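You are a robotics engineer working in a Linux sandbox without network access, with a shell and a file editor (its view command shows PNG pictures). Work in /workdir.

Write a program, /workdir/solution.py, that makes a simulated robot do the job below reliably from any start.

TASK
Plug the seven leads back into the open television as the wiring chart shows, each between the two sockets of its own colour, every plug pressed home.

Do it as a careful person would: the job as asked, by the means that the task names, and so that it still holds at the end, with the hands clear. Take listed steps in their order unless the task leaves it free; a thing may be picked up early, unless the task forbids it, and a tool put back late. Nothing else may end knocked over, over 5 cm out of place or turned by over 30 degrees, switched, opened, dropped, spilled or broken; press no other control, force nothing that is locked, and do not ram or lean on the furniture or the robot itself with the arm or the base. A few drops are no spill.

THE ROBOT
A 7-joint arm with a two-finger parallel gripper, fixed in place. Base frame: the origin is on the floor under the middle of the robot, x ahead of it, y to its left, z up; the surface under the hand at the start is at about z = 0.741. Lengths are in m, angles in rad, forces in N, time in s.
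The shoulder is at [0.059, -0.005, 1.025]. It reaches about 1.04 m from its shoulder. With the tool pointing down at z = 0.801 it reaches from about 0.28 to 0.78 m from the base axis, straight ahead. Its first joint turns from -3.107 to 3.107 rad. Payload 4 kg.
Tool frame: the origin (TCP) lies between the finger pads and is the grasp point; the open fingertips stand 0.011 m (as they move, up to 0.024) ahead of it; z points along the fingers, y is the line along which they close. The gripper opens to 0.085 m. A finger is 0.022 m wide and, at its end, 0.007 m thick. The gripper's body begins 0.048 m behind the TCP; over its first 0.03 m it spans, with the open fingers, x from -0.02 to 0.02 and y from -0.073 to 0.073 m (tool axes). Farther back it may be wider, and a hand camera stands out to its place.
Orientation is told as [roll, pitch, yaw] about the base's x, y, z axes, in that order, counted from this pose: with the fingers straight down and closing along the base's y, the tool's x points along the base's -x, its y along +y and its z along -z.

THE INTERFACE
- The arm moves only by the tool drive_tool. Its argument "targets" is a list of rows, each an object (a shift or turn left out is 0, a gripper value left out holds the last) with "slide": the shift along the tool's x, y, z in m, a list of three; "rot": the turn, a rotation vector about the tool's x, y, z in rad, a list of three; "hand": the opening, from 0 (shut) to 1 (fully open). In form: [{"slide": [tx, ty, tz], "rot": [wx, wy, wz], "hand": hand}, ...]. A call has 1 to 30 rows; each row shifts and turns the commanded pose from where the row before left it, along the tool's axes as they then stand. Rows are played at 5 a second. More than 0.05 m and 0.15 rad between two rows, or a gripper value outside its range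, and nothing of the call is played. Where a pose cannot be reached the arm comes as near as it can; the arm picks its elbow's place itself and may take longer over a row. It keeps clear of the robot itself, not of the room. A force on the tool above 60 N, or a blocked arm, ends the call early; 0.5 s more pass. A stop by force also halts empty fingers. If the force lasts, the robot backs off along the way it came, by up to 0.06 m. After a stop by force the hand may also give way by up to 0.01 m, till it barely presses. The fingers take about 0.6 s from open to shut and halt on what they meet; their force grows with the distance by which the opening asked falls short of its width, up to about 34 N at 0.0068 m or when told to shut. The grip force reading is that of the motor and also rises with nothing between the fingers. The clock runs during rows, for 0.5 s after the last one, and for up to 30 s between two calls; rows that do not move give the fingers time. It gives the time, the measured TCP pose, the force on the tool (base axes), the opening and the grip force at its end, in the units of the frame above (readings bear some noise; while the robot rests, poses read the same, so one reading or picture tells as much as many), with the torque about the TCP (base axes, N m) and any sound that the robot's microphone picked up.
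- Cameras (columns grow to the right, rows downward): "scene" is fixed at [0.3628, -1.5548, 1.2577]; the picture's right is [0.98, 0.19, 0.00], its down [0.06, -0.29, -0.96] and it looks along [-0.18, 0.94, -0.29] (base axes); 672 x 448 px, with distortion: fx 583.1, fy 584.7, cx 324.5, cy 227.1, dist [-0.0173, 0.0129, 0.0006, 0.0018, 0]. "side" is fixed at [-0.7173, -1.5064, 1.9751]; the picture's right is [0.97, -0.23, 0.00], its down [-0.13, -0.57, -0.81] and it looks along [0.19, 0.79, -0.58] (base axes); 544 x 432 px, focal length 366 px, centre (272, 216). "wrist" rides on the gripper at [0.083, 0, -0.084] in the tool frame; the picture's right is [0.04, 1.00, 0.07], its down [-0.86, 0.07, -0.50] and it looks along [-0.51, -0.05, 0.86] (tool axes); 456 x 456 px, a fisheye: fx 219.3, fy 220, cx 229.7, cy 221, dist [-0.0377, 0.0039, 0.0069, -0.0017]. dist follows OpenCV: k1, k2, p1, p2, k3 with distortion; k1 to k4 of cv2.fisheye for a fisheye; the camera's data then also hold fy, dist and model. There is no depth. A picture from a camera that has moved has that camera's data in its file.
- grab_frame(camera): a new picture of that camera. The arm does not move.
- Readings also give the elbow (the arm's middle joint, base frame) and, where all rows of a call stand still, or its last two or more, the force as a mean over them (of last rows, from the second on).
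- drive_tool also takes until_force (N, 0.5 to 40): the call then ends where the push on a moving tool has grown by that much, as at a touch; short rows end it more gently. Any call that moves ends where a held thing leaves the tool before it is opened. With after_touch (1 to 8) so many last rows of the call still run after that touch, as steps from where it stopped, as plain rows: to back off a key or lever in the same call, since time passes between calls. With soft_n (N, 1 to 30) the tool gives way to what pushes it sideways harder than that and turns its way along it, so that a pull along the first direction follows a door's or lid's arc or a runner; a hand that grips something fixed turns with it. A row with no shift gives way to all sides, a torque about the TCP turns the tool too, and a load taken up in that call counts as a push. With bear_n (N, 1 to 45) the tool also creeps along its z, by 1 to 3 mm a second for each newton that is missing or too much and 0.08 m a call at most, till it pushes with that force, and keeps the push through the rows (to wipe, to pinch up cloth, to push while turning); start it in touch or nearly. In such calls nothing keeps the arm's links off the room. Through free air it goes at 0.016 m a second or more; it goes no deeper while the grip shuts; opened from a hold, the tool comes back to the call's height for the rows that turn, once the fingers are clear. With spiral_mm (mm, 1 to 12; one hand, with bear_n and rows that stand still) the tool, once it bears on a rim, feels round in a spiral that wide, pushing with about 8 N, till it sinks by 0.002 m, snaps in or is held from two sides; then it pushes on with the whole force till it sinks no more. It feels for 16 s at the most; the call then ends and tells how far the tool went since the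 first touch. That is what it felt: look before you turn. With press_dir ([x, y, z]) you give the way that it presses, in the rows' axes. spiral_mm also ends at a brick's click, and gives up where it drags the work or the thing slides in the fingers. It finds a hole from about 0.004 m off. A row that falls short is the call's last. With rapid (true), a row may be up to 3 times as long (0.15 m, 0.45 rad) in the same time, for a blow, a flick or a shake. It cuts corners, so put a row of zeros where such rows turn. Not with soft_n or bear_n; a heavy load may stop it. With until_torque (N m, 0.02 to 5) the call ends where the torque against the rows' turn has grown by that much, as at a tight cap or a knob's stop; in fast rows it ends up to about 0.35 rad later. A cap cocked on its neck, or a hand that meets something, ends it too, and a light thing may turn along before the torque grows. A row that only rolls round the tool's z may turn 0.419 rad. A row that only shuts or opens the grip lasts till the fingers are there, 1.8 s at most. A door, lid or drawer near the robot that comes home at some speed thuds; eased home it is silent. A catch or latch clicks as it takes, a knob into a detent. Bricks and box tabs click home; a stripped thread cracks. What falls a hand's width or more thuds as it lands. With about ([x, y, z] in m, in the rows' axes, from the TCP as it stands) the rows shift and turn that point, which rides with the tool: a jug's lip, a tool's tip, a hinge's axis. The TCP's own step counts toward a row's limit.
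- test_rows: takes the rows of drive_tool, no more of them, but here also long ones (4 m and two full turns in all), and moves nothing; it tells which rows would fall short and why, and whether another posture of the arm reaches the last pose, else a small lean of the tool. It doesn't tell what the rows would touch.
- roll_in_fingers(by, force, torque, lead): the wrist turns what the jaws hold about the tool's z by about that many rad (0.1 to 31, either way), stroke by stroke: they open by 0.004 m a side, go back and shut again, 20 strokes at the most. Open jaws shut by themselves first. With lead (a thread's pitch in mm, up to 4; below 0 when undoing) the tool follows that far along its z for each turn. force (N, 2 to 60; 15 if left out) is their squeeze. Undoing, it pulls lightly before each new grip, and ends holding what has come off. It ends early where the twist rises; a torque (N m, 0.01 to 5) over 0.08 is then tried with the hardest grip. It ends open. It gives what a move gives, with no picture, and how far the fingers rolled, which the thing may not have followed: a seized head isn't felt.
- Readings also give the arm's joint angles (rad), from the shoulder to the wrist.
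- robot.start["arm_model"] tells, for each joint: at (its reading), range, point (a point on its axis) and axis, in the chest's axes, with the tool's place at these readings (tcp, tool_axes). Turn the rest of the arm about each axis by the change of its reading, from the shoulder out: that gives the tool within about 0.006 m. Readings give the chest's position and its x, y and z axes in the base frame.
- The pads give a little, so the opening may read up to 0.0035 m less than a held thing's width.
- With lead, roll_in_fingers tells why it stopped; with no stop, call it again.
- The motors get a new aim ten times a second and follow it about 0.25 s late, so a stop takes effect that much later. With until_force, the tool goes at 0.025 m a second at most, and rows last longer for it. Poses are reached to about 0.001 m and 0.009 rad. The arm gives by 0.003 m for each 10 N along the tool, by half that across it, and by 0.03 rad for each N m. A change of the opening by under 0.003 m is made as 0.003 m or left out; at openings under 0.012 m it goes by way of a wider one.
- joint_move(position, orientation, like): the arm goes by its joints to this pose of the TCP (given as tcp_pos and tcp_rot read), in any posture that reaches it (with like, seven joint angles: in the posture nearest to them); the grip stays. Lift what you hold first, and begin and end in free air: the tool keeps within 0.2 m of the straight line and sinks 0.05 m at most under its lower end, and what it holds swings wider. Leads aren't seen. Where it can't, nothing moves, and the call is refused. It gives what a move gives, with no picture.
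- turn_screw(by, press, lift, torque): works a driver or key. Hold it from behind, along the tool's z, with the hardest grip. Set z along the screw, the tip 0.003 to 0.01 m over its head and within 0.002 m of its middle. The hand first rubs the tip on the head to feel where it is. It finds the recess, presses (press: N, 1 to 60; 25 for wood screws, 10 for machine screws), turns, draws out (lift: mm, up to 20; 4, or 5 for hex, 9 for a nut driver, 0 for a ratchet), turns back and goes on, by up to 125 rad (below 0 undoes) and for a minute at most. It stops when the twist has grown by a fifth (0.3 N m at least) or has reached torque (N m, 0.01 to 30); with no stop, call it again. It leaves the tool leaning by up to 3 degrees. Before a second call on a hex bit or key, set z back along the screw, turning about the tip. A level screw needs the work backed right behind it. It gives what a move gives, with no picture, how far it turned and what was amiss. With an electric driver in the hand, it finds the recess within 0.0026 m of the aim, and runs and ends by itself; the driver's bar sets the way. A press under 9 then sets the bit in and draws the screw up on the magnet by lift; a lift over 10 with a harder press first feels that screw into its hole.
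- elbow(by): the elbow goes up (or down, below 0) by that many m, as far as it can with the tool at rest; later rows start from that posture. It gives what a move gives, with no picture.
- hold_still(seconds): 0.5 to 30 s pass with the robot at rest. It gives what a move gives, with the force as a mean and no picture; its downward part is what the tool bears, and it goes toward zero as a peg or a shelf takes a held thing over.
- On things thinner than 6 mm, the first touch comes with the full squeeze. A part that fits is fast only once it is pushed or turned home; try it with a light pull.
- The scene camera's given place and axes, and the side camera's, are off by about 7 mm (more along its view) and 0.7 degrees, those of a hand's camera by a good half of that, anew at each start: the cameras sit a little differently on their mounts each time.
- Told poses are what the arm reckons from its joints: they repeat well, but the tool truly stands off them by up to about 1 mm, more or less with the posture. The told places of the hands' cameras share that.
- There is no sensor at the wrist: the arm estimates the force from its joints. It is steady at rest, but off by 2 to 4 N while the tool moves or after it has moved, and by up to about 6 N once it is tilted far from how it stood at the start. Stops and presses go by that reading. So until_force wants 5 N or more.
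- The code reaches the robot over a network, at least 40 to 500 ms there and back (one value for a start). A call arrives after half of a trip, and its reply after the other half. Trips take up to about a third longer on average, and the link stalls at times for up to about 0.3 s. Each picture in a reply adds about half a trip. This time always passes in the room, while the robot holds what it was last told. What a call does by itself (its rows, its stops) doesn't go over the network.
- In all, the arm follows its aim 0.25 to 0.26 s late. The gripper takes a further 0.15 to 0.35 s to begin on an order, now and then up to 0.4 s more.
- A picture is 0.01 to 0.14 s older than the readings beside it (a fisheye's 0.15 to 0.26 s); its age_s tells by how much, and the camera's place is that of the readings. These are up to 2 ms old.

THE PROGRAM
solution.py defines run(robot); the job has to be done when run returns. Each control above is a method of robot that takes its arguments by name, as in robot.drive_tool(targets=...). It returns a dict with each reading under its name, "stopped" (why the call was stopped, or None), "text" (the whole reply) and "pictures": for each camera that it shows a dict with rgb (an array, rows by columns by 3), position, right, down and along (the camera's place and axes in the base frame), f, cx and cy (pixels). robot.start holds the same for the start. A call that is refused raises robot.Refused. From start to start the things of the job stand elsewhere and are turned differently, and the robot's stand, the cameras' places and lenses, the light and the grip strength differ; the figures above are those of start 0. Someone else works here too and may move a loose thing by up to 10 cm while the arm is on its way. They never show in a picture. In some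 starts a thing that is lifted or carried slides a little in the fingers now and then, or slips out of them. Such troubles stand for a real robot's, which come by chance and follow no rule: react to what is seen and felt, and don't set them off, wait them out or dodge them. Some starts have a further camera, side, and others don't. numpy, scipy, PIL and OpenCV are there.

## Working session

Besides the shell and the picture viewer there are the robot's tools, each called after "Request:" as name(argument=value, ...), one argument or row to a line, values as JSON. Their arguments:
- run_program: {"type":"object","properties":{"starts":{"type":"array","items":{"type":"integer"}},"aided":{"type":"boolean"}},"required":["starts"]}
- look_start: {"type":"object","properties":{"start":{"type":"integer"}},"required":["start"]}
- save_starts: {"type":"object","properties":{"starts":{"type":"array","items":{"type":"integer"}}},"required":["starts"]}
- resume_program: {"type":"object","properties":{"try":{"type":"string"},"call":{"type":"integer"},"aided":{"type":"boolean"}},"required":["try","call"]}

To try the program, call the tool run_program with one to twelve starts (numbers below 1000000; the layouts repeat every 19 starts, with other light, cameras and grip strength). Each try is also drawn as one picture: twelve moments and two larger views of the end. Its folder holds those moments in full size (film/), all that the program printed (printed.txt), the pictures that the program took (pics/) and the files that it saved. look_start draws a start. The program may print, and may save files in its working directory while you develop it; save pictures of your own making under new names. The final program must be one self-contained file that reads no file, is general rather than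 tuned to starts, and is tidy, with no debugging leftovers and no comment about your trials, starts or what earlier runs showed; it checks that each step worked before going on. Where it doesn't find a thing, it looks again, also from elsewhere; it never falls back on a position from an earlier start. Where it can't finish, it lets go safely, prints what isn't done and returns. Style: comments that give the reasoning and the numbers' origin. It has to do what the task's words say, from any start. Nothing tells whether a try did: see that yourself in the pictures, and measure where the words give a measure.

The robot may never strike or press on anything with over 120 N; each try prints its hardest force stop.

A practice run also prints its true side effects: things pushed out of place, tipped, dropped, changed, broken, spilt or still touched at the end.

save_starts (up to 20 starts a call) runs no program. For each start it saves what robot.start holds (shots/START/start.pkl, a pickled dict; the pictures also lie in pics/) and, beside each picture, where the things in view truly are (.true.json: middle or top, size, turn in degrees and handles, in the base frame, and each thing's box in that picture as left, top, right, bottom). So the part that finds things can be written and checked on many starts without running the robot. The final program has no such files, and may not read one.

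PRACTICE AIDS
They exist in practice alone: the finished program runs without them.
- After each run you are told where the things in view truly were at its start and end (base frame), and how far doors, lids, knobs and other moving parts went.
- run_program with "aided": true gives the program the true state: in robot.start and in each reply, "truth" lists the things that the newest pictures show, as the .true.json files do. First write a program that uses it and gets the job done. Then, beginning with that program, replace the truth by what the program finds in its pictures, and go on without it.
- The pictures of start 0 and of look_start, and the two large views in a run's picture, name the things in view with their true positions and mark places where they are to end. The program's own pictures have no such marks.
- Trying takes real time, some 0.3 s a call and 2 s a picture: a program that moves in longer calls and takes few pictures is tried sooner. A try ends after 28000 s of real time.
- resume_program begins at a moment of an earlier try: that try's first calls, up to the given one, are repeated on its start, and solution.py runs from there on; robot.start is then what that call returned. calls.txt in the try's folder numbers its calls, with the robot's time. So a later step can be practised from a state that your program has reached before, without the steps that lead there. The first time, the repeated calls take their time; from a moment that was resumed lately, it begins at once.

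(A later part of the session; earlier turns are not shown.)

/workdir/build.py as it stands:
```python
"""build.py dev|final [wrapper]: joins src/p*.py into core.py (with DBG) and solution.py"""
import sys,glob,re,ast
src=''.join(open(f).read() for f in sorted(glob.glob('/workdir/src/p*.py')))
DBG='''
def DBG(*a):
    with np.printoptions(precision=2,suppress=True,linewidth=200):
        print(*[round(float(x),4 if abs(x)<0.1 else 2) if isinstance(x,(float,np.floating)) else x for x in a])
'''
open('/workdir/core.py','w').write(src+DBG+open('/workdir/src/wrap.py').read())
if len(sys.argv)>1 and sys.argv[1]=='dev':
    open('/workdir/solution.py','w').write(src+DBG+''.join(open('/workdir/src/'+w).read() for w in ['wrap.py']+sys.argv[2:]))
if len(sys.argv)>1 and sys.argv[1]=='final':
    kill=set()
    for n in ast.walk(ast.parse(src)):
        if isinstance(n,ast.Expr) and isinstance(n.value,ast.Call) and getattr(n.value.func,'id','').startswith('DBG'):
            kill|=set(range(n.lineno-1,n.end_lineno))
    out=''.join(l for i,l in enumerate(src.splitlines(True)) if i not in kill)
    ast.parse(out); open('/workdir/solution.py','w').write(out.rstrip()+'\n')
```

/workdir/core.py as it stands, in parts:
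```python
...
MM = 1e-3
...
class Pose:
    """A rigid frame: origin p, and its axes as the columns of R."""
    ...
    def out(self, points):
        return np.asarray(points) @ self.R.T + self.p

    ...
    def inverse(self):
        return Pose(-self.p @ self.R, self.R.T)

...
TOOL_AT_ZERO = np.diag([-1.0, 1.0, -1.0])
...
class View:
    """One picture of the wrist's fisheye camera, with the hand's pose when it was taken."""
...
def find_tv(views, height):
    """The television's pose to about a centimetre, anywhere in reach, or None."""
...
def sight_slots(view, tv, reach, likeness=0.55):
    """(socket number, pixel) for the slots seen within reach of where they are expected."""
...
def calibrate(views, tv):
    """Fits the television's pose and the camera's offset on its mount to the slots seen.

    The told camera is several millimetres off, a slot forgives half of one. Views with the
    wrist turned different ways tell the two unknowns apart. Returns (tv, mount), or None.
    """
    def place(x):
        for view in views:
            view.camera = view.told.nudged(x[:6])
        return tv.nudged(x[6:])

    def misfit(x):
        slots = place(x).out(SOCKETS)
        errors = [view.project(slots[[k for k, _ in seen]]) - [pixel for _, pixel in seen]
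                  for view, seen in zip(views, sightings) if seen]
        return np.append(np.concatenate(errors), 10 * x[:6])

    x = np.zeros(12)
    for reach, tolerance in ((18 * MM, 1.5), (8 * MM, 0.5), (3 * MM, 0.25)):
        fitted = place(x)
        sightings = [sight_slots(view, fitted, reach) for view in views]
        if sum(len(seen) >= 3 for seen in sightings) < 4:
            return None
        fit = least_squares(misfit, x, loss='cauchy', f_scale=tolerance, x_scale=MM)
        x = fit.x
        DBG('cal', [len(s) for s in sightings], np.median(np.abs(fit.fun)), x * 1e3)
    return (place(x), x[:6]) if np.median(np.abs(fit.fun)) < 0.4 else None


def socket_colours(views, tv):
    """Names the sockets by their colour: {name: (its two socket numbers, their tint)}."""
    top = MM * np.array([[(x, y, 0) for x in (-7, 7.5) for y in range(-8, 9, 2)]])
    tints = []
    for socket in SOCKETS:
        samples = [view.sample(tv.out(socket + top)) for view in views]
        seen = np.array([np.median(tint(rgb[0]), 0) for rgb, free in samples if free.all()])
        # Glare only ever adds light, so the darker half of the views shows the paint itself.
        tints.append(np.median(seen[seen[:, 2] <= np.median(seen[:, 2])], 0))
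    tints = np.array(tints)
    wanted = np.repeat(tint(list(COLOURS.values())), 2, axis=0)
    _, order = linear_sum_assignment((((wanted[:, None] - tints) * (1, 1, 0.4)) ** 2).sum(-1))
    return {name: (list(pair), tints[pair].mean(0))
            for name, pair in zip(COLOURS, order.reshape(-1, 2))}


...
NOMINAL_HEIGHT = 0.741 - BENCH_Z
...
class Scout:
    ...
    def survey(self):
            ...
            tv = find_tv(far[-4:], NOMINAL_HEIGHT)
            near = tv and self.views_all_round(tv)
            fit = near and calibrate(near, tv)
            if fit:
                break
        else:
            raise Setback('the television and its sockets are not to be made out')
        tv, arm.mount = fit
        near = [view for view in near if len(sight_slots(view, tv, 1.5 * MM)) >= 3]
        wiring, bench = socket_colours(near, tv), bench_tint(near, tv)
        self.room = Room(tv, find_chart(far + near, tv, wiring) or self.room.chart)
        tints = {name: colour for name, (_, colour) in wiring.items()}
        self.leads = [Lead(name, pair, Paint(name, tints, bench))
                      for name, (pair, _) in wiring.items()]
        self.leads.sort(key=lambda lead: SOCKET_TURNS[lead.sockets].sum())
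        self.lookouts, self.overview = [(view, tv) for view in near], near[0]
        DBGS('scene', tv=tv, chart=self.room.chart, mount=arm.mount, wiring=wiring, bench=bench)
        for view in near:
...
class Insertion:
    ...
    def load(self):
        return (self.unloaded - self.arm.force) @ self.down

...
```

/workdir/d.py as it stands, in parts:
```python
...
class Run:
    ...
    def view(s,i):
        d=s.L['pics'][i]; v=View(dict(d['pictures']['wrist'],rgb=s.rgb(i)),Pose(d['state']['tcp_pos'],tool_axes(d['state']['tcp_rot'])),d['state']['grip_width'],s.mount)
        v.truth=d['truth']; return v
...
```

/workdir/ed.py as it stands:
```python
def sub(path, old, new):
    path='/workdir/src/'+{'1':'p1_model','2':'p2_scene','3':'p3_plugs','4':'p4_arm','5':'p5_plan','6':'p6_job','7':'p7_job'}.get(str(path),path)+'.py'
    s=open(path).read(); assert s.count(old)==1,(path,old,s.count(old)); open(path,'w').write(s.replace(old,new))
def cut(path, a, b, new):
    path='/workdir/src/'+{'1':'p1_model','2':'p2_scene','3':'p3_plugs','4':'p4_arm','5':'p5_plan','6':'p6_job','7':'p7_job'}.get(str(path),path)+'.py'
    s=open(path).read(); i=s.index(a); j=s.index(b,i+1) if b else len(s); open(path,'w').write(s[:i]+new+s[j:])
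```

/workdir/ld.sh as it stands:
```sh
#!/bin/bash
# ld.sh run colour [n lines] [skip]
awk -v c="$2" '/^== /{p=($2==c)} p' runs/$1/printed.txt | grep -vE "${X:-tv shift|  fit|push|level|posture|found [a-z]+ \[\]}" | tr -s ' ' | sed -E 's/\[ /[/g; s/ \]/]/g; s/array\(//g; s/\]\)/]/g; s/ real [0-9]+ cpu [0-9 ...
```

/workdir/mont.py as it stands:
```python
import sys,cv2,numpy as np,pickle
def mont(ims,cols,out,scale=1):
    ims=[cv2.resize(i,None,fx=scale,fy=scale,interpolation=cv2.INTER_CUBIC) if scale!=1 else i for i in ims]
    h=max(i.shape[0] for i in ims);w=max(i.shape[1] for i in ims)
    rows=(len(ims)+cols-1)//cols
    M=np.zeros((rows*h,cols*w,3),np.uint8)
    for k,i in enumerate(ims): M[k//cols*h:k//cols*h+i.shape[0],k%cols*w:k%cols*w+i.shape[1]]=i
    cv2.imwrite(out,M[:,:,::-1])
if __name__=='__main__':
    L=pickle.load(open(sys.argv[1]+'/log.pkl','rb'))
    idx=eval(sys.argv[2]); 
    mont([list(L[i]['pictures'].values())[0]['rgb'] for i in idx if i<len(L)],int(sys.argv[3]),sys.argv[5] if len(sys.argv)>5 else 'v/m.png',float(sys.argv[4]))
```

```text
                                                                                                                                                                                                                                                                                                                                                                                                                                                                                                                                                                                                                                                                                                                                                                                                                                                                                                                                                                                                                                                                                                                                                                                                                                                                                                                                                                   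                                                                                                                                                                                                                                                                                                                                                                                                                                                                                                                                                                                                                                                                                                                                                                                                                                                                                                                                                                                                                                                                                                                                                                                                                               .

start 39: the program did not end by itself; ended at 25296 s after 13933 calls; force stops 0; side effects: none; picture: runs/020_start39/film.png
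truly, at the start (base frame, m): brown lead middle [0.527, 0.06, 0.736]; brown plug middle [0.403, 0.08, 0.739], turned -99.0 degrees; brown plug middle [0.652, 0.042, 0.739], turned -99.0 degrees; pink lead middle [0.602, 0.135, 0.736]; pink plug middle [0.482, 0.166, 0.739], turned -104.0 degrees; pink plug middle [0.723, 0.107, 0.739], turned -104.0 degrees; red lead middle [0.65, 0.077, 0.736]; red plug middle [0.526, 0.126, 0.739], turned -111.0 degrees; red plug middle [0.775, 0.029, 0.739], turned -111.0 degrees; blue lead middle [0.414, -0.548, 0.736]; blue plug middle [0.284, -0.565, 0.739], turned -85.0 degrees; blue plug middle [0.544, -0.527, 0.739], turned -82.0 degrees; green lead middle [0.654, 0.182, 0.736]; green plug middle [0.526, 0.221, 0.739], turned -106.0 degrees; green plug middle [0.783, 0.146, 0.739], turned -106.0 degrees; yellow lead middle [0.458, -0.48, 0.736]
truly, at the end (base frame, m): brown lead middle [0.467, -0.628, 0.742]; brown plug middle [0.386, -0.596, 0.739], turned -8.0 degrees; brown plug middle [0.533, -0.572, 0.749], turned 176.0 degrees; pink lead middle [0.569, 0.068, 0.761]; pink plug middle [0.56, 0.098, 0.747], turned 43.0 degrees; pink plug middle [0.577, 0.076, 0.743], turned -30.0 degrees; red lead middle [0.517, -0.065, 0.762]; red plug middle [0.554, 0.014, 0.744], turned -131.0 degrees; red plug middle [0.547, -0.16, 0.772], turned -82.0 degrees; blue lead middle [0.503, -0.502, 0.75]; blue plug middle [0.52, -0.52, 0.744], turned -52.0 degrees; blue plug middle [0.492, -0.444, 0.748], turned 143.0 degrees; green lead middle [0.75, -0.04, 0.77]; green plug middle [0.747, -0.096, 0.745], turned -102.0 degrees; yellow lead middle [0.631, 0.063, 0.762]; yellow plug middle [0.662, 0.005, 0.744], turned 120.0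 degrees
6 27  4] TRUE-est [ 0.6  9.9 -0.9] tilt 62
   plan 3.34 plug [-32 354] socket [ 50 152] w 18 slant 18 g 0.37 tail 0 lean [-0.3 -0. ] lying [111 306] yaw 2.4 orbit None
   posture -0.0581 7
   near 0.02 0.42 [-4.88 18.56  0.11] [45 25  3] False [-1.57  0.44 20.2 ] TRUE-est [-4.9 -8.4 -2.6] tilt 62
   near 0 0.14 [-0.88  1.44  0.  ] [44 26  2] False [ 0.23 -0.19  0.5 ] TRUE-est [-5.8 -7.3 -2.3] tilt 62
   near 0 0.16 [-0.15  0.02 -0.  ] [44 26  1] False [ 0.38 -1.03  0.2 ] TRUE-est [-5.7 -7.3 -2.2] tilt 62
   width 0.0179 wanted 0.018 [ 1.1 -1.8  3.6]
   held [-0.18 -0.    0.04] [0.   0.13 0.  ] 0.0179 TRUE-est [-4.6  0.7 -2.3] tilt 62
   carry stop stopped in row 8: the held thing left the tool; the commanded pose is now the measured one [-0.3 -0.8  0. ] 0.0173 [ 0.92  0.73  1.14  2.12  1.57 -0.89 -1.44]
   plan none
pink lead: the lead was held back or lost on the way
== pink 0 t 25146.2 pic 2261 call 13871 real 27863 cpu 4518
   tv shift [ 0.6  -1.07  0.  ] -0.0011
   posture 0.15 8
   posture 0.0988 35
   fit 5 0.58 0.59 [609.21 -71.49 774.33]
   fit 3 0.68 0.35 [550.81 159.09 744.34]
   fit 3 0.66 0.32 [542.4  202.   741.71]
   fit 5 0.6 0.46 [ 655.1  -148.15  770.39]
   found pink 0.33 [-56. 365. -27.] None
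   fit 5 0.58 0.59 [609.21 -71.49 774.33]
   fit 3 0.66 0.32 [542.4  202.   741.71]
   fit 5 0.6 0.46 [ 655.1  -148.15  770.39]
   fit 3 0.67 0.35 [550.93 159.11 744.25]
   fit 3 0.7 0.35 [550.86 159.14 744.24]
   found pink -0.25 None [-72. 360. -41.]
   fit 2 0.73 0.32 [545.99 149.51 739.88]
   fit 2 0.88 0.11 [536.92 192.98 738.5 ]
   found pink 0.4 [-59. 354. -32.] None
   seen pink 3 [array([-56.1, 364.6, -27.3]), array([-58.8, 354.3, -31.7])] [46 26  6] TRUE-est [ 5.8 -2.9  7.5] tilt 60
   found yellow 0.0 None None
   plan 5.04 plug [-59 354] socket [ 50 152] w 18 slant 27 g 1.09 tail 0 lean [-0.5 -0. ] lying [111 306] yaw 2.37 orbit None
   posture 0.0 8
   near 0.02 0.32 [ 9.98 11.6  -0.01] [41 26  7] False [ 0.45  0.35 19.35] TRUE-est [-6.9 -7.9  1.9] tilt 60
   near 0 0.22 [-0.68  3.49  0.  ] [47  7 33] False [ 0.77 -3.38  7.95] TRUE-est [-7.5 -4.   7. ] tilt 81
   near 0 0.34 [-0.29  2.74 -0.  ] [43 -4 35] False [ 0.87 -0.4   2.85] TRUE-est [-5.4 -4.7  8.5] tilt 82
   near 0 0.3 [ 1.87  2.59 -0.  ] [44 -4 35] False [ 1.2  -0.97 -0.25] TRUE-est [-6.7 -4.7  8.5] tilt 82
   width 0.0218 wanted 0.018 [-1.3 -4.4  8.2]
   plan 10.9 plug [-52 376] GROUND [-65 311] w 18 slant 57 g 1.09 tail 0 lean [ 0.5 -0. ] lying [183 304] yaw 2.34 orbit None

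start 42: the program ran to its end; ended at 2207 s after 1064 calls; force stops 0; side effects: none; picture: runs/020_start42/film.png
truly, at the start (base frame, m): brown lead middle [0.581, -0.021, 0.743]; brown plug middle [0.486, 0.059, 0.745], turned -127.0 degrees; brown plug middle [0.68, -0.098, 0.744], turned -129.0 degrees; pink lead middle [0.578, 0.134, 0.741]; pink plug middle [0.455, 0.148, 0.744], turned -96.0 degrees; pink plug middle [0.702, 0.123, 0.744], turned -96.0 degrees; red lead middle [0.514, 0.101, 0.741]; red plug middle [0.388, 0.143, 0.744], turned -108.0 degrees; red plug middle [0.642, 0.062, 0.744], turned -108.0 degrees; blue lead middle [0.39, -0.598, 0.741]; blue plug middle [0.26, -0.611, 0.744], turned -84.0 degrees; blue plug middle [0.52, -0.583, 0.744], turned -84.0 degrees; green lead middle [0.555, 0.193, 0.741]; green plug middle [0.422, 0.213, 0.744], turned -98.0 degrees; green plug middle [0.687, 0.177, 0.744], turned -98.0 degrees; yellow lead middle [0.53, -0.498, 0.741]
truly, at the end (base frame, m): brown lead middle [0.465, -0.033, 0.828]; brown plug middle [0.44, -0.001, 0.784], turned -103.0 degrees; brown plug middle [0.515, -0.06, 0.784], turned -102.0 degrees; pink lead middle [0.627, -0.111, 0.829]; pink plug middle [0.575, -0.074, 0.784], turned -103.0 degrees; pink plug middle [0.619, -0.154, 0.784], turned 79.0 degrees; red lead middle [0.51, -0.22, 0.847]; red plug middle [0.534, -0.158, 0.784], turned -105.0 degrees; red plug middle [0.509, -0.264, 0.785], turned -104.0 degrees; blue lead middle [0.549, -0.288, 0.845]; blue plug middle [0.597, -0.247, 0.784], turned -103.0 degrees; blue plug middle [0.524, -0.321, 0.784], turned -102.0 degrees; green lead middle [0.406, -0.199, 0.838]; green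 plug middle [0.404, -0.153, 0.784], turned 78.0 degrees; green plug middle [0.455, -0.252, 0.784], turned -105.0 degrees; yellow lead middle [0.405, -0.298, 0.817]
                                                                                                                                                                                                                                                                                                                                                                                                                                                                                                                                                                                                                                                                                                                                                                                                                                                                                                                                                                                                                                                                                                                                                                                                                                                                                                                                                                                                                                                                                                                                                                                                                                                                                                                                                                                                                                                                                                                                                                                                                                                                                                                                                                                                                                                                                                                           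                                                                                                                                                                                                                                                                       .

start 43: the program ran to its end; ended at 1991 s after 1007 calls; force stops 0; side effects: none; picture: runs/020_start43/film.png
truly, at the start (base frame, m): brown lead middle [0.568, 0.212, 0.735]; brown plug middle [0.446, 0.245, 0.74], turned -105.0 degrees; brown plug middle [0.689, 0.178, 0.738], turned -106.0 degrees; pink lead middle [0.6, 0.36, 0.735]; pink plug middle [0.479, 0.334, 0.738], turned -77.0 degrees; pink plug middle [0.721, 0.388, 0.738], turned -77.0 degrees; red lead middle [0.488, 0.251, 0.735]; red plug middle [0.354, 0.26, 0.738], turned -93.0 degrees; red plug middle [0.621, 0.245, 0.738], turned -93.0 degrees; blue lead middle [0.558, -0.439, 0.735]; blue plug middle [0.431, -0.473, 0.738], turned -74.0 degrees; blue plug middle [0.683, -0.403, 0.738], turned -74.0 degrees; green lead middle [0.505, 0.386, 0.735]; green plug middle [0.372, 0.376, 0.738], turned -85.0 degrees; green plug middle [0.638, 0.399, 0.738], turned -85.0 degrees; yellow lead middle [0.545, -0.324, 0.735]
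truly, at the end (base frame, m): brown lead middle [0.476, 0.168, 0.825]; brown plug middle [0.41, 0.181, 0.778], turned -96.0 degrees; brown plug middle [0.49, 0.131, 0.778], turned 83.0 degrees; pink lead middle [0.574, 0.094, 0.84]; pink plug middle [0.605, 0.05, 0.778], turned -97.0 degrees; pink plug middle [0.552, 0.123, 0.778], turned -99.0 degrees; red lead middle [0.496, -0.003, 0.831]; red plug middle [0.508, -0.073, 0.778], turned 81.0 degrees; red plug middle [0.521, 0.036, 0.778], turned -96.0 degrees; blue lead middle [0.552, -0.096, 0.838]; blue plug middle [0.594, -0.045, 0.778], turned -97.0 degrees; blue plug middle [0.529, -0.128, 0.778], turned -95.0 degrees; green lead middle [0.44, 0.011, 0.813]; green plug middle [0.391, 0.025, 0.778], turned 80.0 degrees; green plug middle [0.453, -0.066, 0.778], turned -97.0 degrees; yellow lead middle [0.435, -0.061, 0.818]
                                                                                                                                                                                                                                                                                                                                                                                                                                                                                                                                                                                                                                                                                                                                                                                                                                                                                                                                                                                                                                                                                                                                                                                                                                                                                                                                                                                                                                                                                                                                                              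                                                                                                                                                                                                                                                                                                                                                                                                                                                                                                                                                                                                                                                                                                                                                                                                                                                                                                                                                                                                                                    .

start 45: the program ran to its end; ended at 1979 s after 883 calls; force stops 0; side effects: none; picture: runs/020_start45/film.png
truly, at the start (base frame, m): brown lead middle [0.454, 0.188, 0.752]; brown plug middle [0.329, 0.205, 0.754], turned -97.0 degrees; brown plug middle [0.579, 0.174, 0.754], turned -97.0 degrees; pink lead middle [0.52, 0.292, 0.752]; pink plug middle [0.409, 0.347, 0.754], turned -115.0 degrees; pink plug middle [0.633, 0.24, 0.754], turned -115.0 degrees; red lead middle [0.452, 0.246, 0.751]; red plug middle [0.321, 0.274, 0.754], turned -102.0 degrees; red plug middle [0.583, 0.22, 0.754], turned -102.0 degrees; blue lead middle [0.282, -0.469, 0.751]; blue plug middle [0.151, -0.483, 0.754], turned -83.0 degrees; blue plug middle [0.412, -0.452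, 0.754], turned -83.0 degrees; green lead middle [0.477, 0.352, 0.751]; green plug middle [0.35, 0.394, 0.754], turned -108.0 degrees; green plug middle [0.605, 0.313, 0.754], turned -108.0 degrees; yellow lead middle [0.445, -0.339, 0.752]
truly, at the end (base frame, m): brown lead middle [0.346, 0.104, 0.846]; brown plug middle [0.335, 0.142, 0.795], turned 74.0 degrees; brown plug middle [0.406, 0.078, 0.795], turned -105.0 degrees; pink lead middle [0.482, 0.033, 0.848]; pink plug middle [0.505, -0.022, 0.795], turned -106.0 degrees; pink plug middle [0.465, 0.061, 0.795], turned -108.0 degrees; red lead middle [0.393, -0.071, 0.86]; red plug middle [0.387, -0.125, 0.795], turned 71.0 degrees; red plug middle [0.42, -0.02, 0.795], turned -105.0 degrees; blue lead middle [0.463, -0.156, 0.825]; blue plug middle [0.477, -0.113, 0.795], turned -108.0 degrees; blue plug middle [0.399, -0.183, 0.795], turned -109.0 degrees; green lead middle [0.338, -0.051, 0.838]; green plug middle [0.289, -0.008, 0.795], turned 71.0 degrees; green plug middle [0.335, -0.108, 0.795], turned -107.0 degrees; yellow lead middle [0.304, -0.097, 0.839]
                                                                                                                                                                                                                                                                                                                                                                                                                                                                                                                                                                                                                                                                                                                                                                                                                                                                                                                                                                                                                                                                                                                                                                                                                                                                                               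                                                                                                                                                                                                                                                                                                                                                                                                                                                                                                                                                                                                                                                                                                                                                                                                                                                                                                                                                                                                                                                                                                                                                                                                                                                                                                   .
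```

```bash
cd /workdir; ls runs/020_start39 | head; head -n 14 runs/020_start39/printed.txt | tr -s ' ' | cut -c1-200; X='fit|found|posture|near|push' bash ld.sh 020_start39 green 50; grep "lead:" runs/020_start39/printed.txt | sed 's/.*lead://' | sort | uniq -c
```

```text
calls.txt
film
film.png
pics
printed.txt
solution.py
tv score 0.64 7
 posture 0.14 0
 posture 0.1 31
cal [5, 6, 4, 5, 5, 4, 5] 0.78 [-14.98 21.7 -4.4 46.61 42.17 -7.9 -1.78 -0.3 -0.13 -13.52 50.4 -17.21]
cal [2, 8, 6, 9, 2, 3, 3] 0.29 [-16.68 10.97 -2.99 18.31 40.35 0.44 -2.36 1.86 -9.31 5.32 -21.43 -17.32]
tv score 0.7 13
 posture 0.13 30
cal [5, 4, 4, 7, 6, 5, 6] 1.28 [ -6.64 8.42 -3.07 12.81 24.07 -14.16 -7.74 2.43 -2.98 -2.01 16.19 7.99]
cal [2, 10, 6, 8, 7, 3, 4] 0.21 [-8.08 1.79 -8.37 -2.94 11.36 3.9 -4.52 7.74 -8.07 0.97 -6.1 6.02]
cal [5, 12, 9, 9, 4, 1, 1] 0.13 [ -6.73 -1.72 -11.4 -14.54 4.81 5.32 -4.64 8.23 -8.38 -6.97 -0.01 4.88]
chart score 0.88 0.25 0.22 [ 0.24 0. -0.04]
 fit 3 0.73 0.22 [784.31 154.4 735.89]
 found green 0.51 [175. 415. -34.] None
 fit 4 0.47 0.35 [534.54 227.1 741.88]
== green 0 t 115 pic 20 call 67
 tv shift [-0.25 -0.2 0.] 0.0008
 seen green 3 [[-84 426 -28] [-86 427 -33.]] [178 0 0] T [0.5 9.3 1.9] tilt 90
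 plan 6.52 plug [-87 427] socket [-25 -48] w 18 slant -45 g 3.01 tail 0 lean [-0.7 0.] lying [21 -245] yaw 0.0424 orbit None
 width 0.0179 wanted 0.018 [-1.6 -3.8 3.9]
 held [-0.08 0. -0.93] [-0. 2.16 -0.] 0.0179 T [4.2 -0.5 4.9] tilt 90
 held [0.03 0. -0.22] [0. 0.32 -0.] 0.0179 T [5. -0.5 5.9] tilt 2
 level 3.41 [-1.8 0.5 1.3]
 level 3.3 [1.2 0.5 0.4]
 level 2.7 [-0.9 0.4 3.9]
 level -0.0015 [-1.7 2.5 8.5]
 feel [-0. 0.35 0.45] -2.9
 feel [-0. -0.52 0.25] -2.23
 feel [-0. 0.82 -1.01] -1.85
 feel [0. -0.45 1.87] 1.79
 plan none
green lead: its plug slipped in the fingers
== green 0 t 280 pic 28 call 153
 tv shift [0.12 -0.13 0.] 0.0006
 seen green 3 [[30 -259 -30] [30. -257 -37]] [-95 24 -5] T [7.2 1.3 -9.2] tilt 66
 plan 4.21 plug [30 -257] socket [-25 -48] w 18 slant 33 g 2.11 tail 0 lean [0.5 0.] lying [-71 -245] yaw 1.6 orbit None
 width 0.0189 wanted 0.018 [-2.4 1.2 3.1]
 held [0.52 0. -0.09] [-0. 0.31 0.] 0.0189 T [9. -1.9 -5.5] tilt 67
 plan none
 plan 145 plug [24 -257] GROUND [160 410] w 18 slant 51 g 2.11 tail 0 lean [-0.6 -0.2] lying [-88 410] yaw 1.66 orbit None
green lead: its plug sits badly in the fingers
== green 0 t 418 pic 44 call 215
 tv shift [0.17 -0.07 0.] 0.001
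 seen green 3 [[160. 410. -28] [175 407 -27]] [-6 30 1] T [-6.3 6.3 -2.6] tilt 56
 plan 3.05 plug [176 407] socket [-25 -48] w 18 slant 18 g 0.37 tail 0 lean [0.3 0.] lying [-71 -245] yaw 0.12 orbit None
 width 0.0179 wanted 0.018 [-2.4 1.9 0.9]
 held [-0.39 -0. -0.08] [0. 0.43 0.] 0.0179 T [-5.9 0.7 -3.4] tilt 58
 held [-0.41 0. -0.02] [-0. -0.66 -0.] 0.0179 T [-4.2 0.4 -2.3] tilt 3
 level 2.66 [-0.4 0.3 0.4]
 level 3.2 [2.2 -0.9 0.8]
 level 2.4 [-1.7 0. 1.1]
 level -0.0934 [-0.4 2.1 6.2]
 feel [0. 0.28 0.87] 0.3
 feel [0. -0.1 -0.68] 0.34
 feel [0. -0.21 -2.82] 0.069
 feel [-0. -0.05 2.91] -0.15
 feel [0. -0.42 0.94] 0.0956
 feel [0. 1.19 -0.89] 0.16
 feel [-0. -1.41 -0.57] -0.0729
 feel [-0. 1.51 2.12] -0.17
 feel [0. -1.74 1.88] 0.0027
 feel [0. 1.1 -2.93] 0.28
 feel [0. -2.54 -2.25] 0.12
 feel [-0. 2.22 0.4] -0.0472
 held [-0.95 0. 0.03] [-0. -4.56 -0.] 0.0179 T [-3.9 0.7 -3.] tilt 3
      3  it is not to be seen
     25  its plug did not snap in
     52  its plug is not where it was expected
      2  its plug sits badly in the fingers
     12  its plug slipped in the fingers
     17  its socket is not to be felt
     38  the fingers closed on nothing
      4  the lead was held back or lost on the way
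      6  the pads did not close flat on its plug
      7  there is no way to take its plug
```

View /workdir/runs/020_start39/film.png

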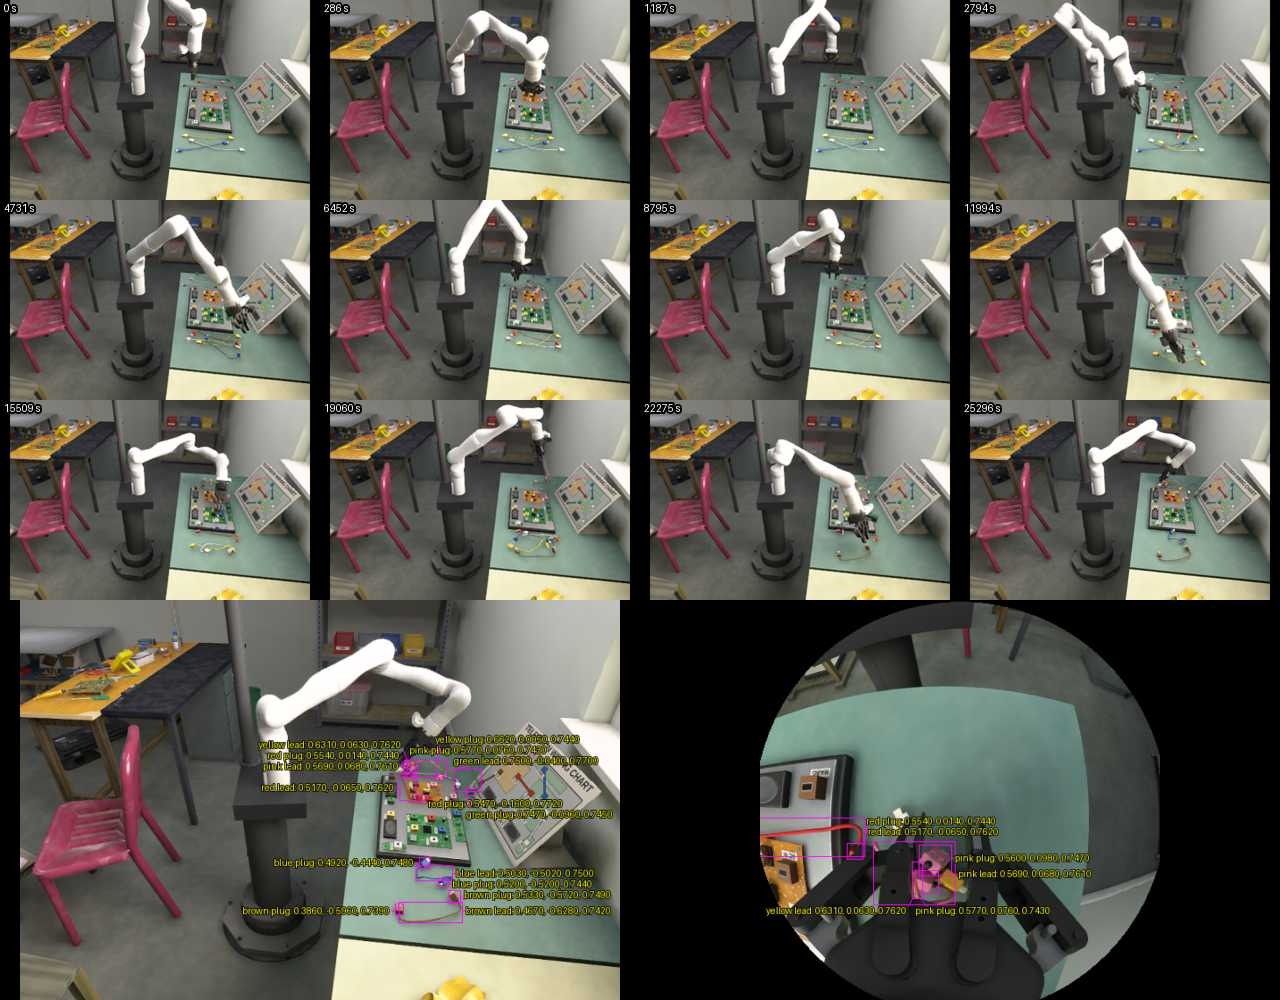

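```bash
cd /workdir; export OMP_NUM_THREADS=1 OPENBLAS_NUM_THREADS=1; ls runs/020_start39/pics | head -n 10; cat runs/020_start39/pics/000_wrist.json; echo; cat runs/020_start39/pics/002_wrist.json | head -c 900; echo; for d in runs/017_start* runs/020_start*; do echo -n "${d#runs/} "; grep "^cal" $d/printed.txt | sed -n '1p;3p' | tr -s ' ' | sed -E 's/\.[0-9]+ / /4g' | cut -c5-85 | tr '\n' '|'; echo; done; df -h /workdir | tail -1
```

```text
000_scene.json
000_scene.png
000_side.json
000_side.png
000_wrist.json
000_wrist.png
006_wrist.json
006_wrist.png
009_wrist.json
009_wrist.png
{"position": [0.2969, -0.2595, 1.0921], "right": [-0.1063, 0.9943, 0.0048], "down": [0.857, 0.0892, 0.5076], "along": [0.5043, 0.0581, -0.8616], "f": 202.8, "cx": 228.4, "cy": 237.2, "fy": 203.5, "dist": [-0.0086, 0.0186, 0.0094, -0.0015], "model": "fisheye", "age_s": 0.214}

017_start12 [9, 8, 5, 12, 8, 6, 11] 0.18 [ 2.43 -1.25 4 7 -0 8 -1 -9 6 0 -6 -4.12]|[12, 11, 7, 13, 13, 11, 13] 0.0739 [ 1.15 -0.51 6 11 3 8 -2 -9 7 1 0 -0 ]|
017_start13 [12, 10, 9, 9, 8, 11, 9] 0.0961 [ 1.76 7.6 7 -3 0 4 -12 -0 -0 -3 0 -21.47]|[13, 13, 9, 13, 13, 11, 13] 0.0622 [ 1.72 6.94 8 -5 0 4 -11 -0 -0 0 -0 -21.91]|
017_start14 [10, 6, 4, 9, 8, 7, 9] 0.18 [ 3.2 4.3 -2 0 4 5 2. 3 -6 9 3 -31.77]|[13, 11, 11, 13, 13, 11, 12] 0.0685 [ 4.25 2.71 -3 -6 1 3 2 2 -7 2 1 -34.93]|
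017_start15 [9, 12, 6, 9, 9, 8, 13] 0.21 [ 2.31 0.82 -1 -0 -2 -3 -1 -0 7 -6 -0 20.24]|[12, 13, 11, 13, 11, 10, 13] 0.0575 [ 0.08 1.22 0 2 5 -4 -1 0 7 -0 0 25.33]|
017_start16 [12, 11, 6, 11, 8, 11] 0.0653 [ 2.37 1.02 0 -0 -0 0 -1 2 5 -1 1 -11.55]|[12, 11, 8, 13, 8, 11] 0.0545 [ 2.63 0.81 0 -1 -1 -0 -1 2 5 -0 2 -11.52]|
017_start17 [13, 12, 9, 12, 13, 10, 12] 0.082 [ 1.77 -1.89 5 0 6 8 -3 -0 -1 -2 3 -1.87]|[13, 13, 10, 13, 13, 12, 12] 0.0697 [ 1.7 -1.96 5 0 6 8 -3 -0 -2 -2 2 -1.82]|
017_start18 [8, 8, 4, 8, 6, 8, 9] 0.14 [-0.19 -1.13 -3 -4 9 5 -0 -2 -8 1 -2 16.43]|[12, 11, 8, 12, 11, 11, 12] 0.0604 [-0.3 -0.32 -4 -2 10 5 -1 -2 -8 -0 1 18 ]|
017_start21 [12, 10, 6, 12, 11, 8, 12] 0.0548 [-0.23 -4.24 7 3 -7 1 -1 1 -9 -0 0 -2.04]|[12, 10, 7, 12, 13, 10, 12] 0.0508 [-0.21 -4.43 8. 3 -7 1 -1 1 -9 -0 0 -2.05]|
017_start22 [10, 9, 7, 11, 11, 9, 10] 0.12 [ 1.5 -1.69 1 -4 -4 -6 -3 2 6 -2 0 -3.55]|[12, 11, 9, 13, 13, 11, 12] 0.0683 [ 0.99 -1.43 2 -2 -2 -6 -3 2 6 0 2 -3 ]|
017_start23 [10, 8, 5, 9, 11, 7, 10] 0.24 [ 1.85 -5.78 0 -7 -12 3 -3 0 8 5 -2 -10.97]|[12, 11, 7, 13, 13, 8, 13] 0.0639 [ 1.24 -4.92 0 -5 -11 6 -3 0 9 7 3 -14.49]|
017_start25 [9, 5, 6, 6, 6, 5, 8] 0.7 [ 3.86 -3.81 0 -7 -11 3 -3 4 4 -39 -28 -1.92]|[13, 12, 12, 13, 13, 10, 13] 0.072 [ 2.89 -4. 7.59 -3 -3 -0 -4 5 6 -0 3 9.07]|
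017_start26 [12, 12, 8, 12, 8, 12] 0.0729 [ -0.42 -1.68 8 -6 0 -3 -3 1 -10 -1 1 -17.61]|[13, 13, 11, 13, 12, 12] 0.0724 [ -0.24 -1.93 8 -7 -0 -3 -3 1 -10 -2 1 -18.26]|
020_start27 [12, 12, 9, 12, 12, 10, 13] 0.18 [ 1.51 2.35 1 -8 0 1 0 -1 4 -1 0 -5.49]|[12, 11, 9, 13, 12, 11, 13] 0.11 [ 1.56 1.51 1 -11 -0 1 0 -1 4 0 -0 -5.36]|
020_start28 [13, 12, 8, 8, 12, 10, 13] 0.1 [ 4.5 0.65 -8 -2 6 0 0 4 0 1 0 4.17]|[13, 13, 9, 11, 13, 12, 13] 0.0852 [ 4.57 0.1 -8 -4 6 0 0 4 0 0 0 4.16]|
020_start29 [11, 12, 9, 9, 11, 10, 12] 0.14 [ 4.02 -0.05 0 -5 -4 5 -2 3 -1 0 3 -8.87]|[11, 12, 9, 9, 11, 11, 12] 0.11 [ 4.34 -0.01 0 -5 -5 5 -2 2 -1 0 3 -9.15]|
020_start30 [12, 10, 9, 13, 12, 8, 12] 0.0915 [ -0.28 1.9 -7 -0 0 -1. -2 3 3 1 -0 -10.24]|[12, 11, 9, 13, 13, 9, 12] 0.0856 [ -0.23 1.94 -7 0 0 -0 -2 3 3 2 -0 -10.33]|
020_start32 [12, 11, 9, 12, 12, 11, 12] 0.15 [ 0.69 -1.43 -1 -3 10 -0 -1 -1 5 -2 -0 11.02]|[12, 11, 9, 13, 13, 11, 12] 0.12 [ 1.43 -1.48 -1 -3 7 -0 -2. -1 5 -1 -1 10 ]|
020_start35 [12, 10, 6, 11, 8, 12] 0.0662 [-0.73 0.39 -0 -9 2 -4 -0 -1 0 -0 0 25.28]|[12, 10, 8, 13, 11, 12] 0.048 [-1.01 0.32 -0 -9 3 -4 -0 -1 0 -0 -0 26.02]|
020_start36 [12, 12, 6, 12, 12, 8, 12] 0.12 [ -2.59 -3.14 1 -0 3 -10 1 5 4 -6 0 -0.05]|[13, 13, 11, 13, 13, 11, 12] 0.0664 [ -3.2 -3.43 2 -0 5 -10 1 5 4 -0 3 0.67]|
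020_start38 [12, 11, 8, 12, 12, 11, 12] 0.0795 [ 3.23 -0.58 6 2 1 -1 1. 3 -9 2 3 21.07]|[12, 11, 8, 13, 13, 11, 12] 0.0592 [ 3.1 -0.44 6 2 1 -1 0 3 -9 0 1 22 ]|
020_start39 [5, 6, 4, 5, 5, 4, 5] 0.78 [-14.98 21.7 -4 46 42 -7 -1 -0 -0 -13 50 -17.21]|[5, 4, 4, 7, 6, 5, 6] 1.28 [ -6.64 8.42 -3 12 24 -14 -7 2 -2 -2 16 7.99]|
020_start42 [12, 11, 8, 9, 11, 11, 12] 0.0716 [-0.84 -0.63 2 -2 2 -9 0 0 -1 7 0 22.24]|[12, 11, 9, 9, 11, 11, 12] 0.0611 [-0.7 -0.64 2 -2 2 -9 0 0 -1 8 0 22.44]|
020_start43 [5, 5, 4, 4, 6, 5, 2] 0.22 [ 6.08 0.69 -7 4 5. 2 1 6 -8 7 -4 -13.77]|[13, 12, 9, 13, 13, 9, 12] 0.11 [ 7.37 0.32 -8 1 1 -2 1 6 -8 -0 2 -14.25]|
020_start45 [11, 11, 8, 13, 8, 12] 0.0779 [ 2.91 -2.33 -9 6 5 -4 5 -1 7 0 2 15 ]|[12, 11, 10, 13, 10, 12] 0.076 [ 2.92 -2.43 -9 6 5 -4 5 -1 7 0 2 15.18]|
/dev/vda        252G  7.2G   74G   9% /cat: runs/020_start39/pics/002_wrist.json: No such file or directory
```

```bash
cd /workdir; export OMP_NUM_THREADS=1 OPENBLAS_NUM_THREADS=1; cat > e7.py <<'E'
from ed import *
cut(2,"    x = np.zeros(12)\n    for reach, tolerance","def socket_colours",'''    # The stand's height and the camera's place along its view may each be a centimetre off,
    # which changes the scale of all slots. So the fit begins where the most of them are seen.
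    rises, yaws = (0, -0.011, 0.011, -0.022, 0.022), (0, -0.025, 0.025)
    x = max((np.array([0] * 8 + [rise, 0, 0, yaw], float) for rise in rises for yaw in yaws),
            key=lambda x: sum(len(sight_slots(view, place(x), 24 * MM, 0.7)) for view in views))
    for reach, tolerance in ((24, 3), (12, 1.5), (6, 0.5), (3, 0.25)):      # mm and pixels
        sightings = [sight_slots(view, place(x), reach * MM) for view in views]
        if sum(len(seen) >= 3 for seen in sightings) < 4:
            return None
        fit = least_squares(misfit, x, loss='cauchy', f_scale=tolerance, x_scale=MM)
        x = fit.x
        DBG('cal', [len(s) for s in sightings], np.median(np.abs(fit.fun)), x * 1e3)
    # A wrong fit can suit a few views well. The right one finds the slots in every view.
    counts = [len(sight_slots(view, place(x), 1.5 * MM)) for view in views]
    DBG('counts', counts)
    sound = np.median(np.abs(fit.fun)) < 0.4 and min(counts) >= 4 and np.mean(counts) >= 7
    return (place(x), x[:6]) if sound else None


''')
sub(6,"        near = [view for view in near if len(sight_slots(view, tv, 1.5 * MM)) >= 3]\n","")
E
python3 e7.py; python3 build.py; cat > t50.py <<'E'
from d import *
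import json,core
def jviews(run,n):
    F=sorted(glob.glob(f'runs/{run}/pics/*_wrist.png'),key=lambda f:int(os.path.basename(f).split('_')[0]))[:n]; out=[]
    for f in F:
        j=json.load(open(f[:-3]+'json')); C=Pose(j['position'],np.array([j[k] for k in ('right','down','along')]).T)
        if not out: M=C.inverse()*Pose(C.p-TOOL_AT_ZERO@(0.083,0,-0.084),TOOL_AT_ZERO)
        out.append(View(dict(j,rgb=cv2.imread(f)[...,::-1]),C*M,0.034 if out else 0.085,np.zeros(6)))
    return out
if __name__=='__main__':
    V=jviews('020_start39',17)
    for far,near in ((V[:2],V[2:9]),(V[:2]+[V[9]],V[10:17])):
        t=time.time(); tv=find_tv(far,NOMINAL_HEIGHT); f=calibrate(near,tv); print(f and (f[0].p,f[0].R[2]),time.time()-t)
E
python3 t50.py | tr -s ' '
```

```text
tv score 0.64 7
cal [11, 11, 9, 8, 8, 10, 12] 0.0849 [ 0.94 7.55 -8.42 -2.25 4.13 5.52 5.37 4.53 -7.09 0.68 -1.24 -28.49]
cal [11, 11, 9, 9, 8, 11, 12] 0.0828 [ 0.96 6.84 -8.41 -4.38 4.12 5.31 5.38 4.55 -7.53 0.71 -0.92 -28.3 ]
cal [11, 11, 9, 9, 9, 11, 12] 0.0763 [ 0.97 6.9 -8.29 -4.14 4.07 5.3 5.39 4.58 -7.58 0.55 -0.49 -28.36]
cal [11, 12, 9, 10, 9, 11, 12] 0.0662 [ 0.99 7.06 -8.05 -3.62 3.95 5.35 5.39 4.64 -7.72 0.09 -0.34 -28.49]
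counts [11, 12, 9, 10, 9, 11, 12]
(array([ 0.5213, -0.2145, 0.7738]), array([0.0003, 0.0001, 1. ])) 3.6097800731658936
tv score 0.71 13
cal [11, 11, 8, 8, 9, 9, 12] 0.0659 [ 0.94 7.31 -8.12 -2.97 3.7 5.73 2.45 2.01 -7.56 0.84 0.98 5.4 ]
cal [12, 11, 9, 8, 9, 10, 12] 0.0698 [ 0.93 6.9 -8.18 -4.33 3.68 5.71 2.44 2.03 -7.84 0.41 0.17 5.44]
cal [12, 11, 9, 9, 10, 10, 12] 0.0663 [ 0.92 6.93 -8.08 -4.13 3.7 5.64 2.45 2.04 -7.88 0.31 0.46 5.47]
cal [12, 12, 9, 10, 10, 10, 12] 0.0568 [ 0.86 6.96 -8.03 -4.04 3.8 5.74 2.44 2.03 -7.92 0.25 0.4 5.46]
counts [12, 12, 9, 10, 10, 10, 12]
(array([ 0.5212, -0.2145, 0.7736]), array([-0.0004, 0.0003, 1. ])) 3.587773084640503
```

```bash
cd /workdir && ls && ls src && wc -l src/*.py && ls runs 2>/dev/null | tail -30
```

```text
__pycache__
ba.py
base.py
build.py
core.py
d.py
dev.py
e1.py
e2.py
e3.py
e4.py
e5.py
e6.py
e7.py
ed.py
ld.sh
lg.sh
lint.py
ls.sh
mkx.py
mont.py
pics
pl.py
pp.py
pr.py
rf.py
runs
shots
solution.py
src
src_v1
src_v2
src_v3
src_v4
src_v5
start0
t1.py
t10.py
t11.py
t12.py
t13.py
t14.py
t15.py
t16.py
t17.py
t18.py
t19.py
t2.py
t20.py
t21.py
t22.py
t23.py
t24.py
t25.py
t26.py
t27.py
t28.py
t29.py
t3.py
t30.py
t31.py
t32.py
t33.py
t34.py
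t35.py
t36.py
t37.py
t38.py
t39.py
t4.py
t40.py
t41.py
t42.py
t43.py
t44.py
t45.py
t46.py
t47.py
t48.py
t49.py
t5.py
t50.py
t6.py
t7.py
t8.py
t9.py
v
p1_model.py
p2_scene.py
p3_plugs.py
p4_arm.py
p5_plan.py
p6_job.py
p7_job.py
wrap.py
x1.py
   229 src/p1_model.py
   268 src/p2_scene.py
   582 src/p3_plugs.py
   221 src/p4_arm.py
   618 src/p5_plan.py
   271 src/p6_job.py
   390 src/p7_job.py
    51 src/wrap.py
    16 src/x1.py
  2646 total
012_start9
014_start12
015_start23
016_start23
017_start12
017_start13
017_start14
017_start15
017_start16
017_start17
017_start18
017_start21
017_start22
017_start23
017_start25
017_start26
018_start16
019_start16
020_start27
020_start28
020_start29
020_start30
020_start32
020_start35
020_start36
020_start38
020_start39
020_start42
020_start43
020_start45
```

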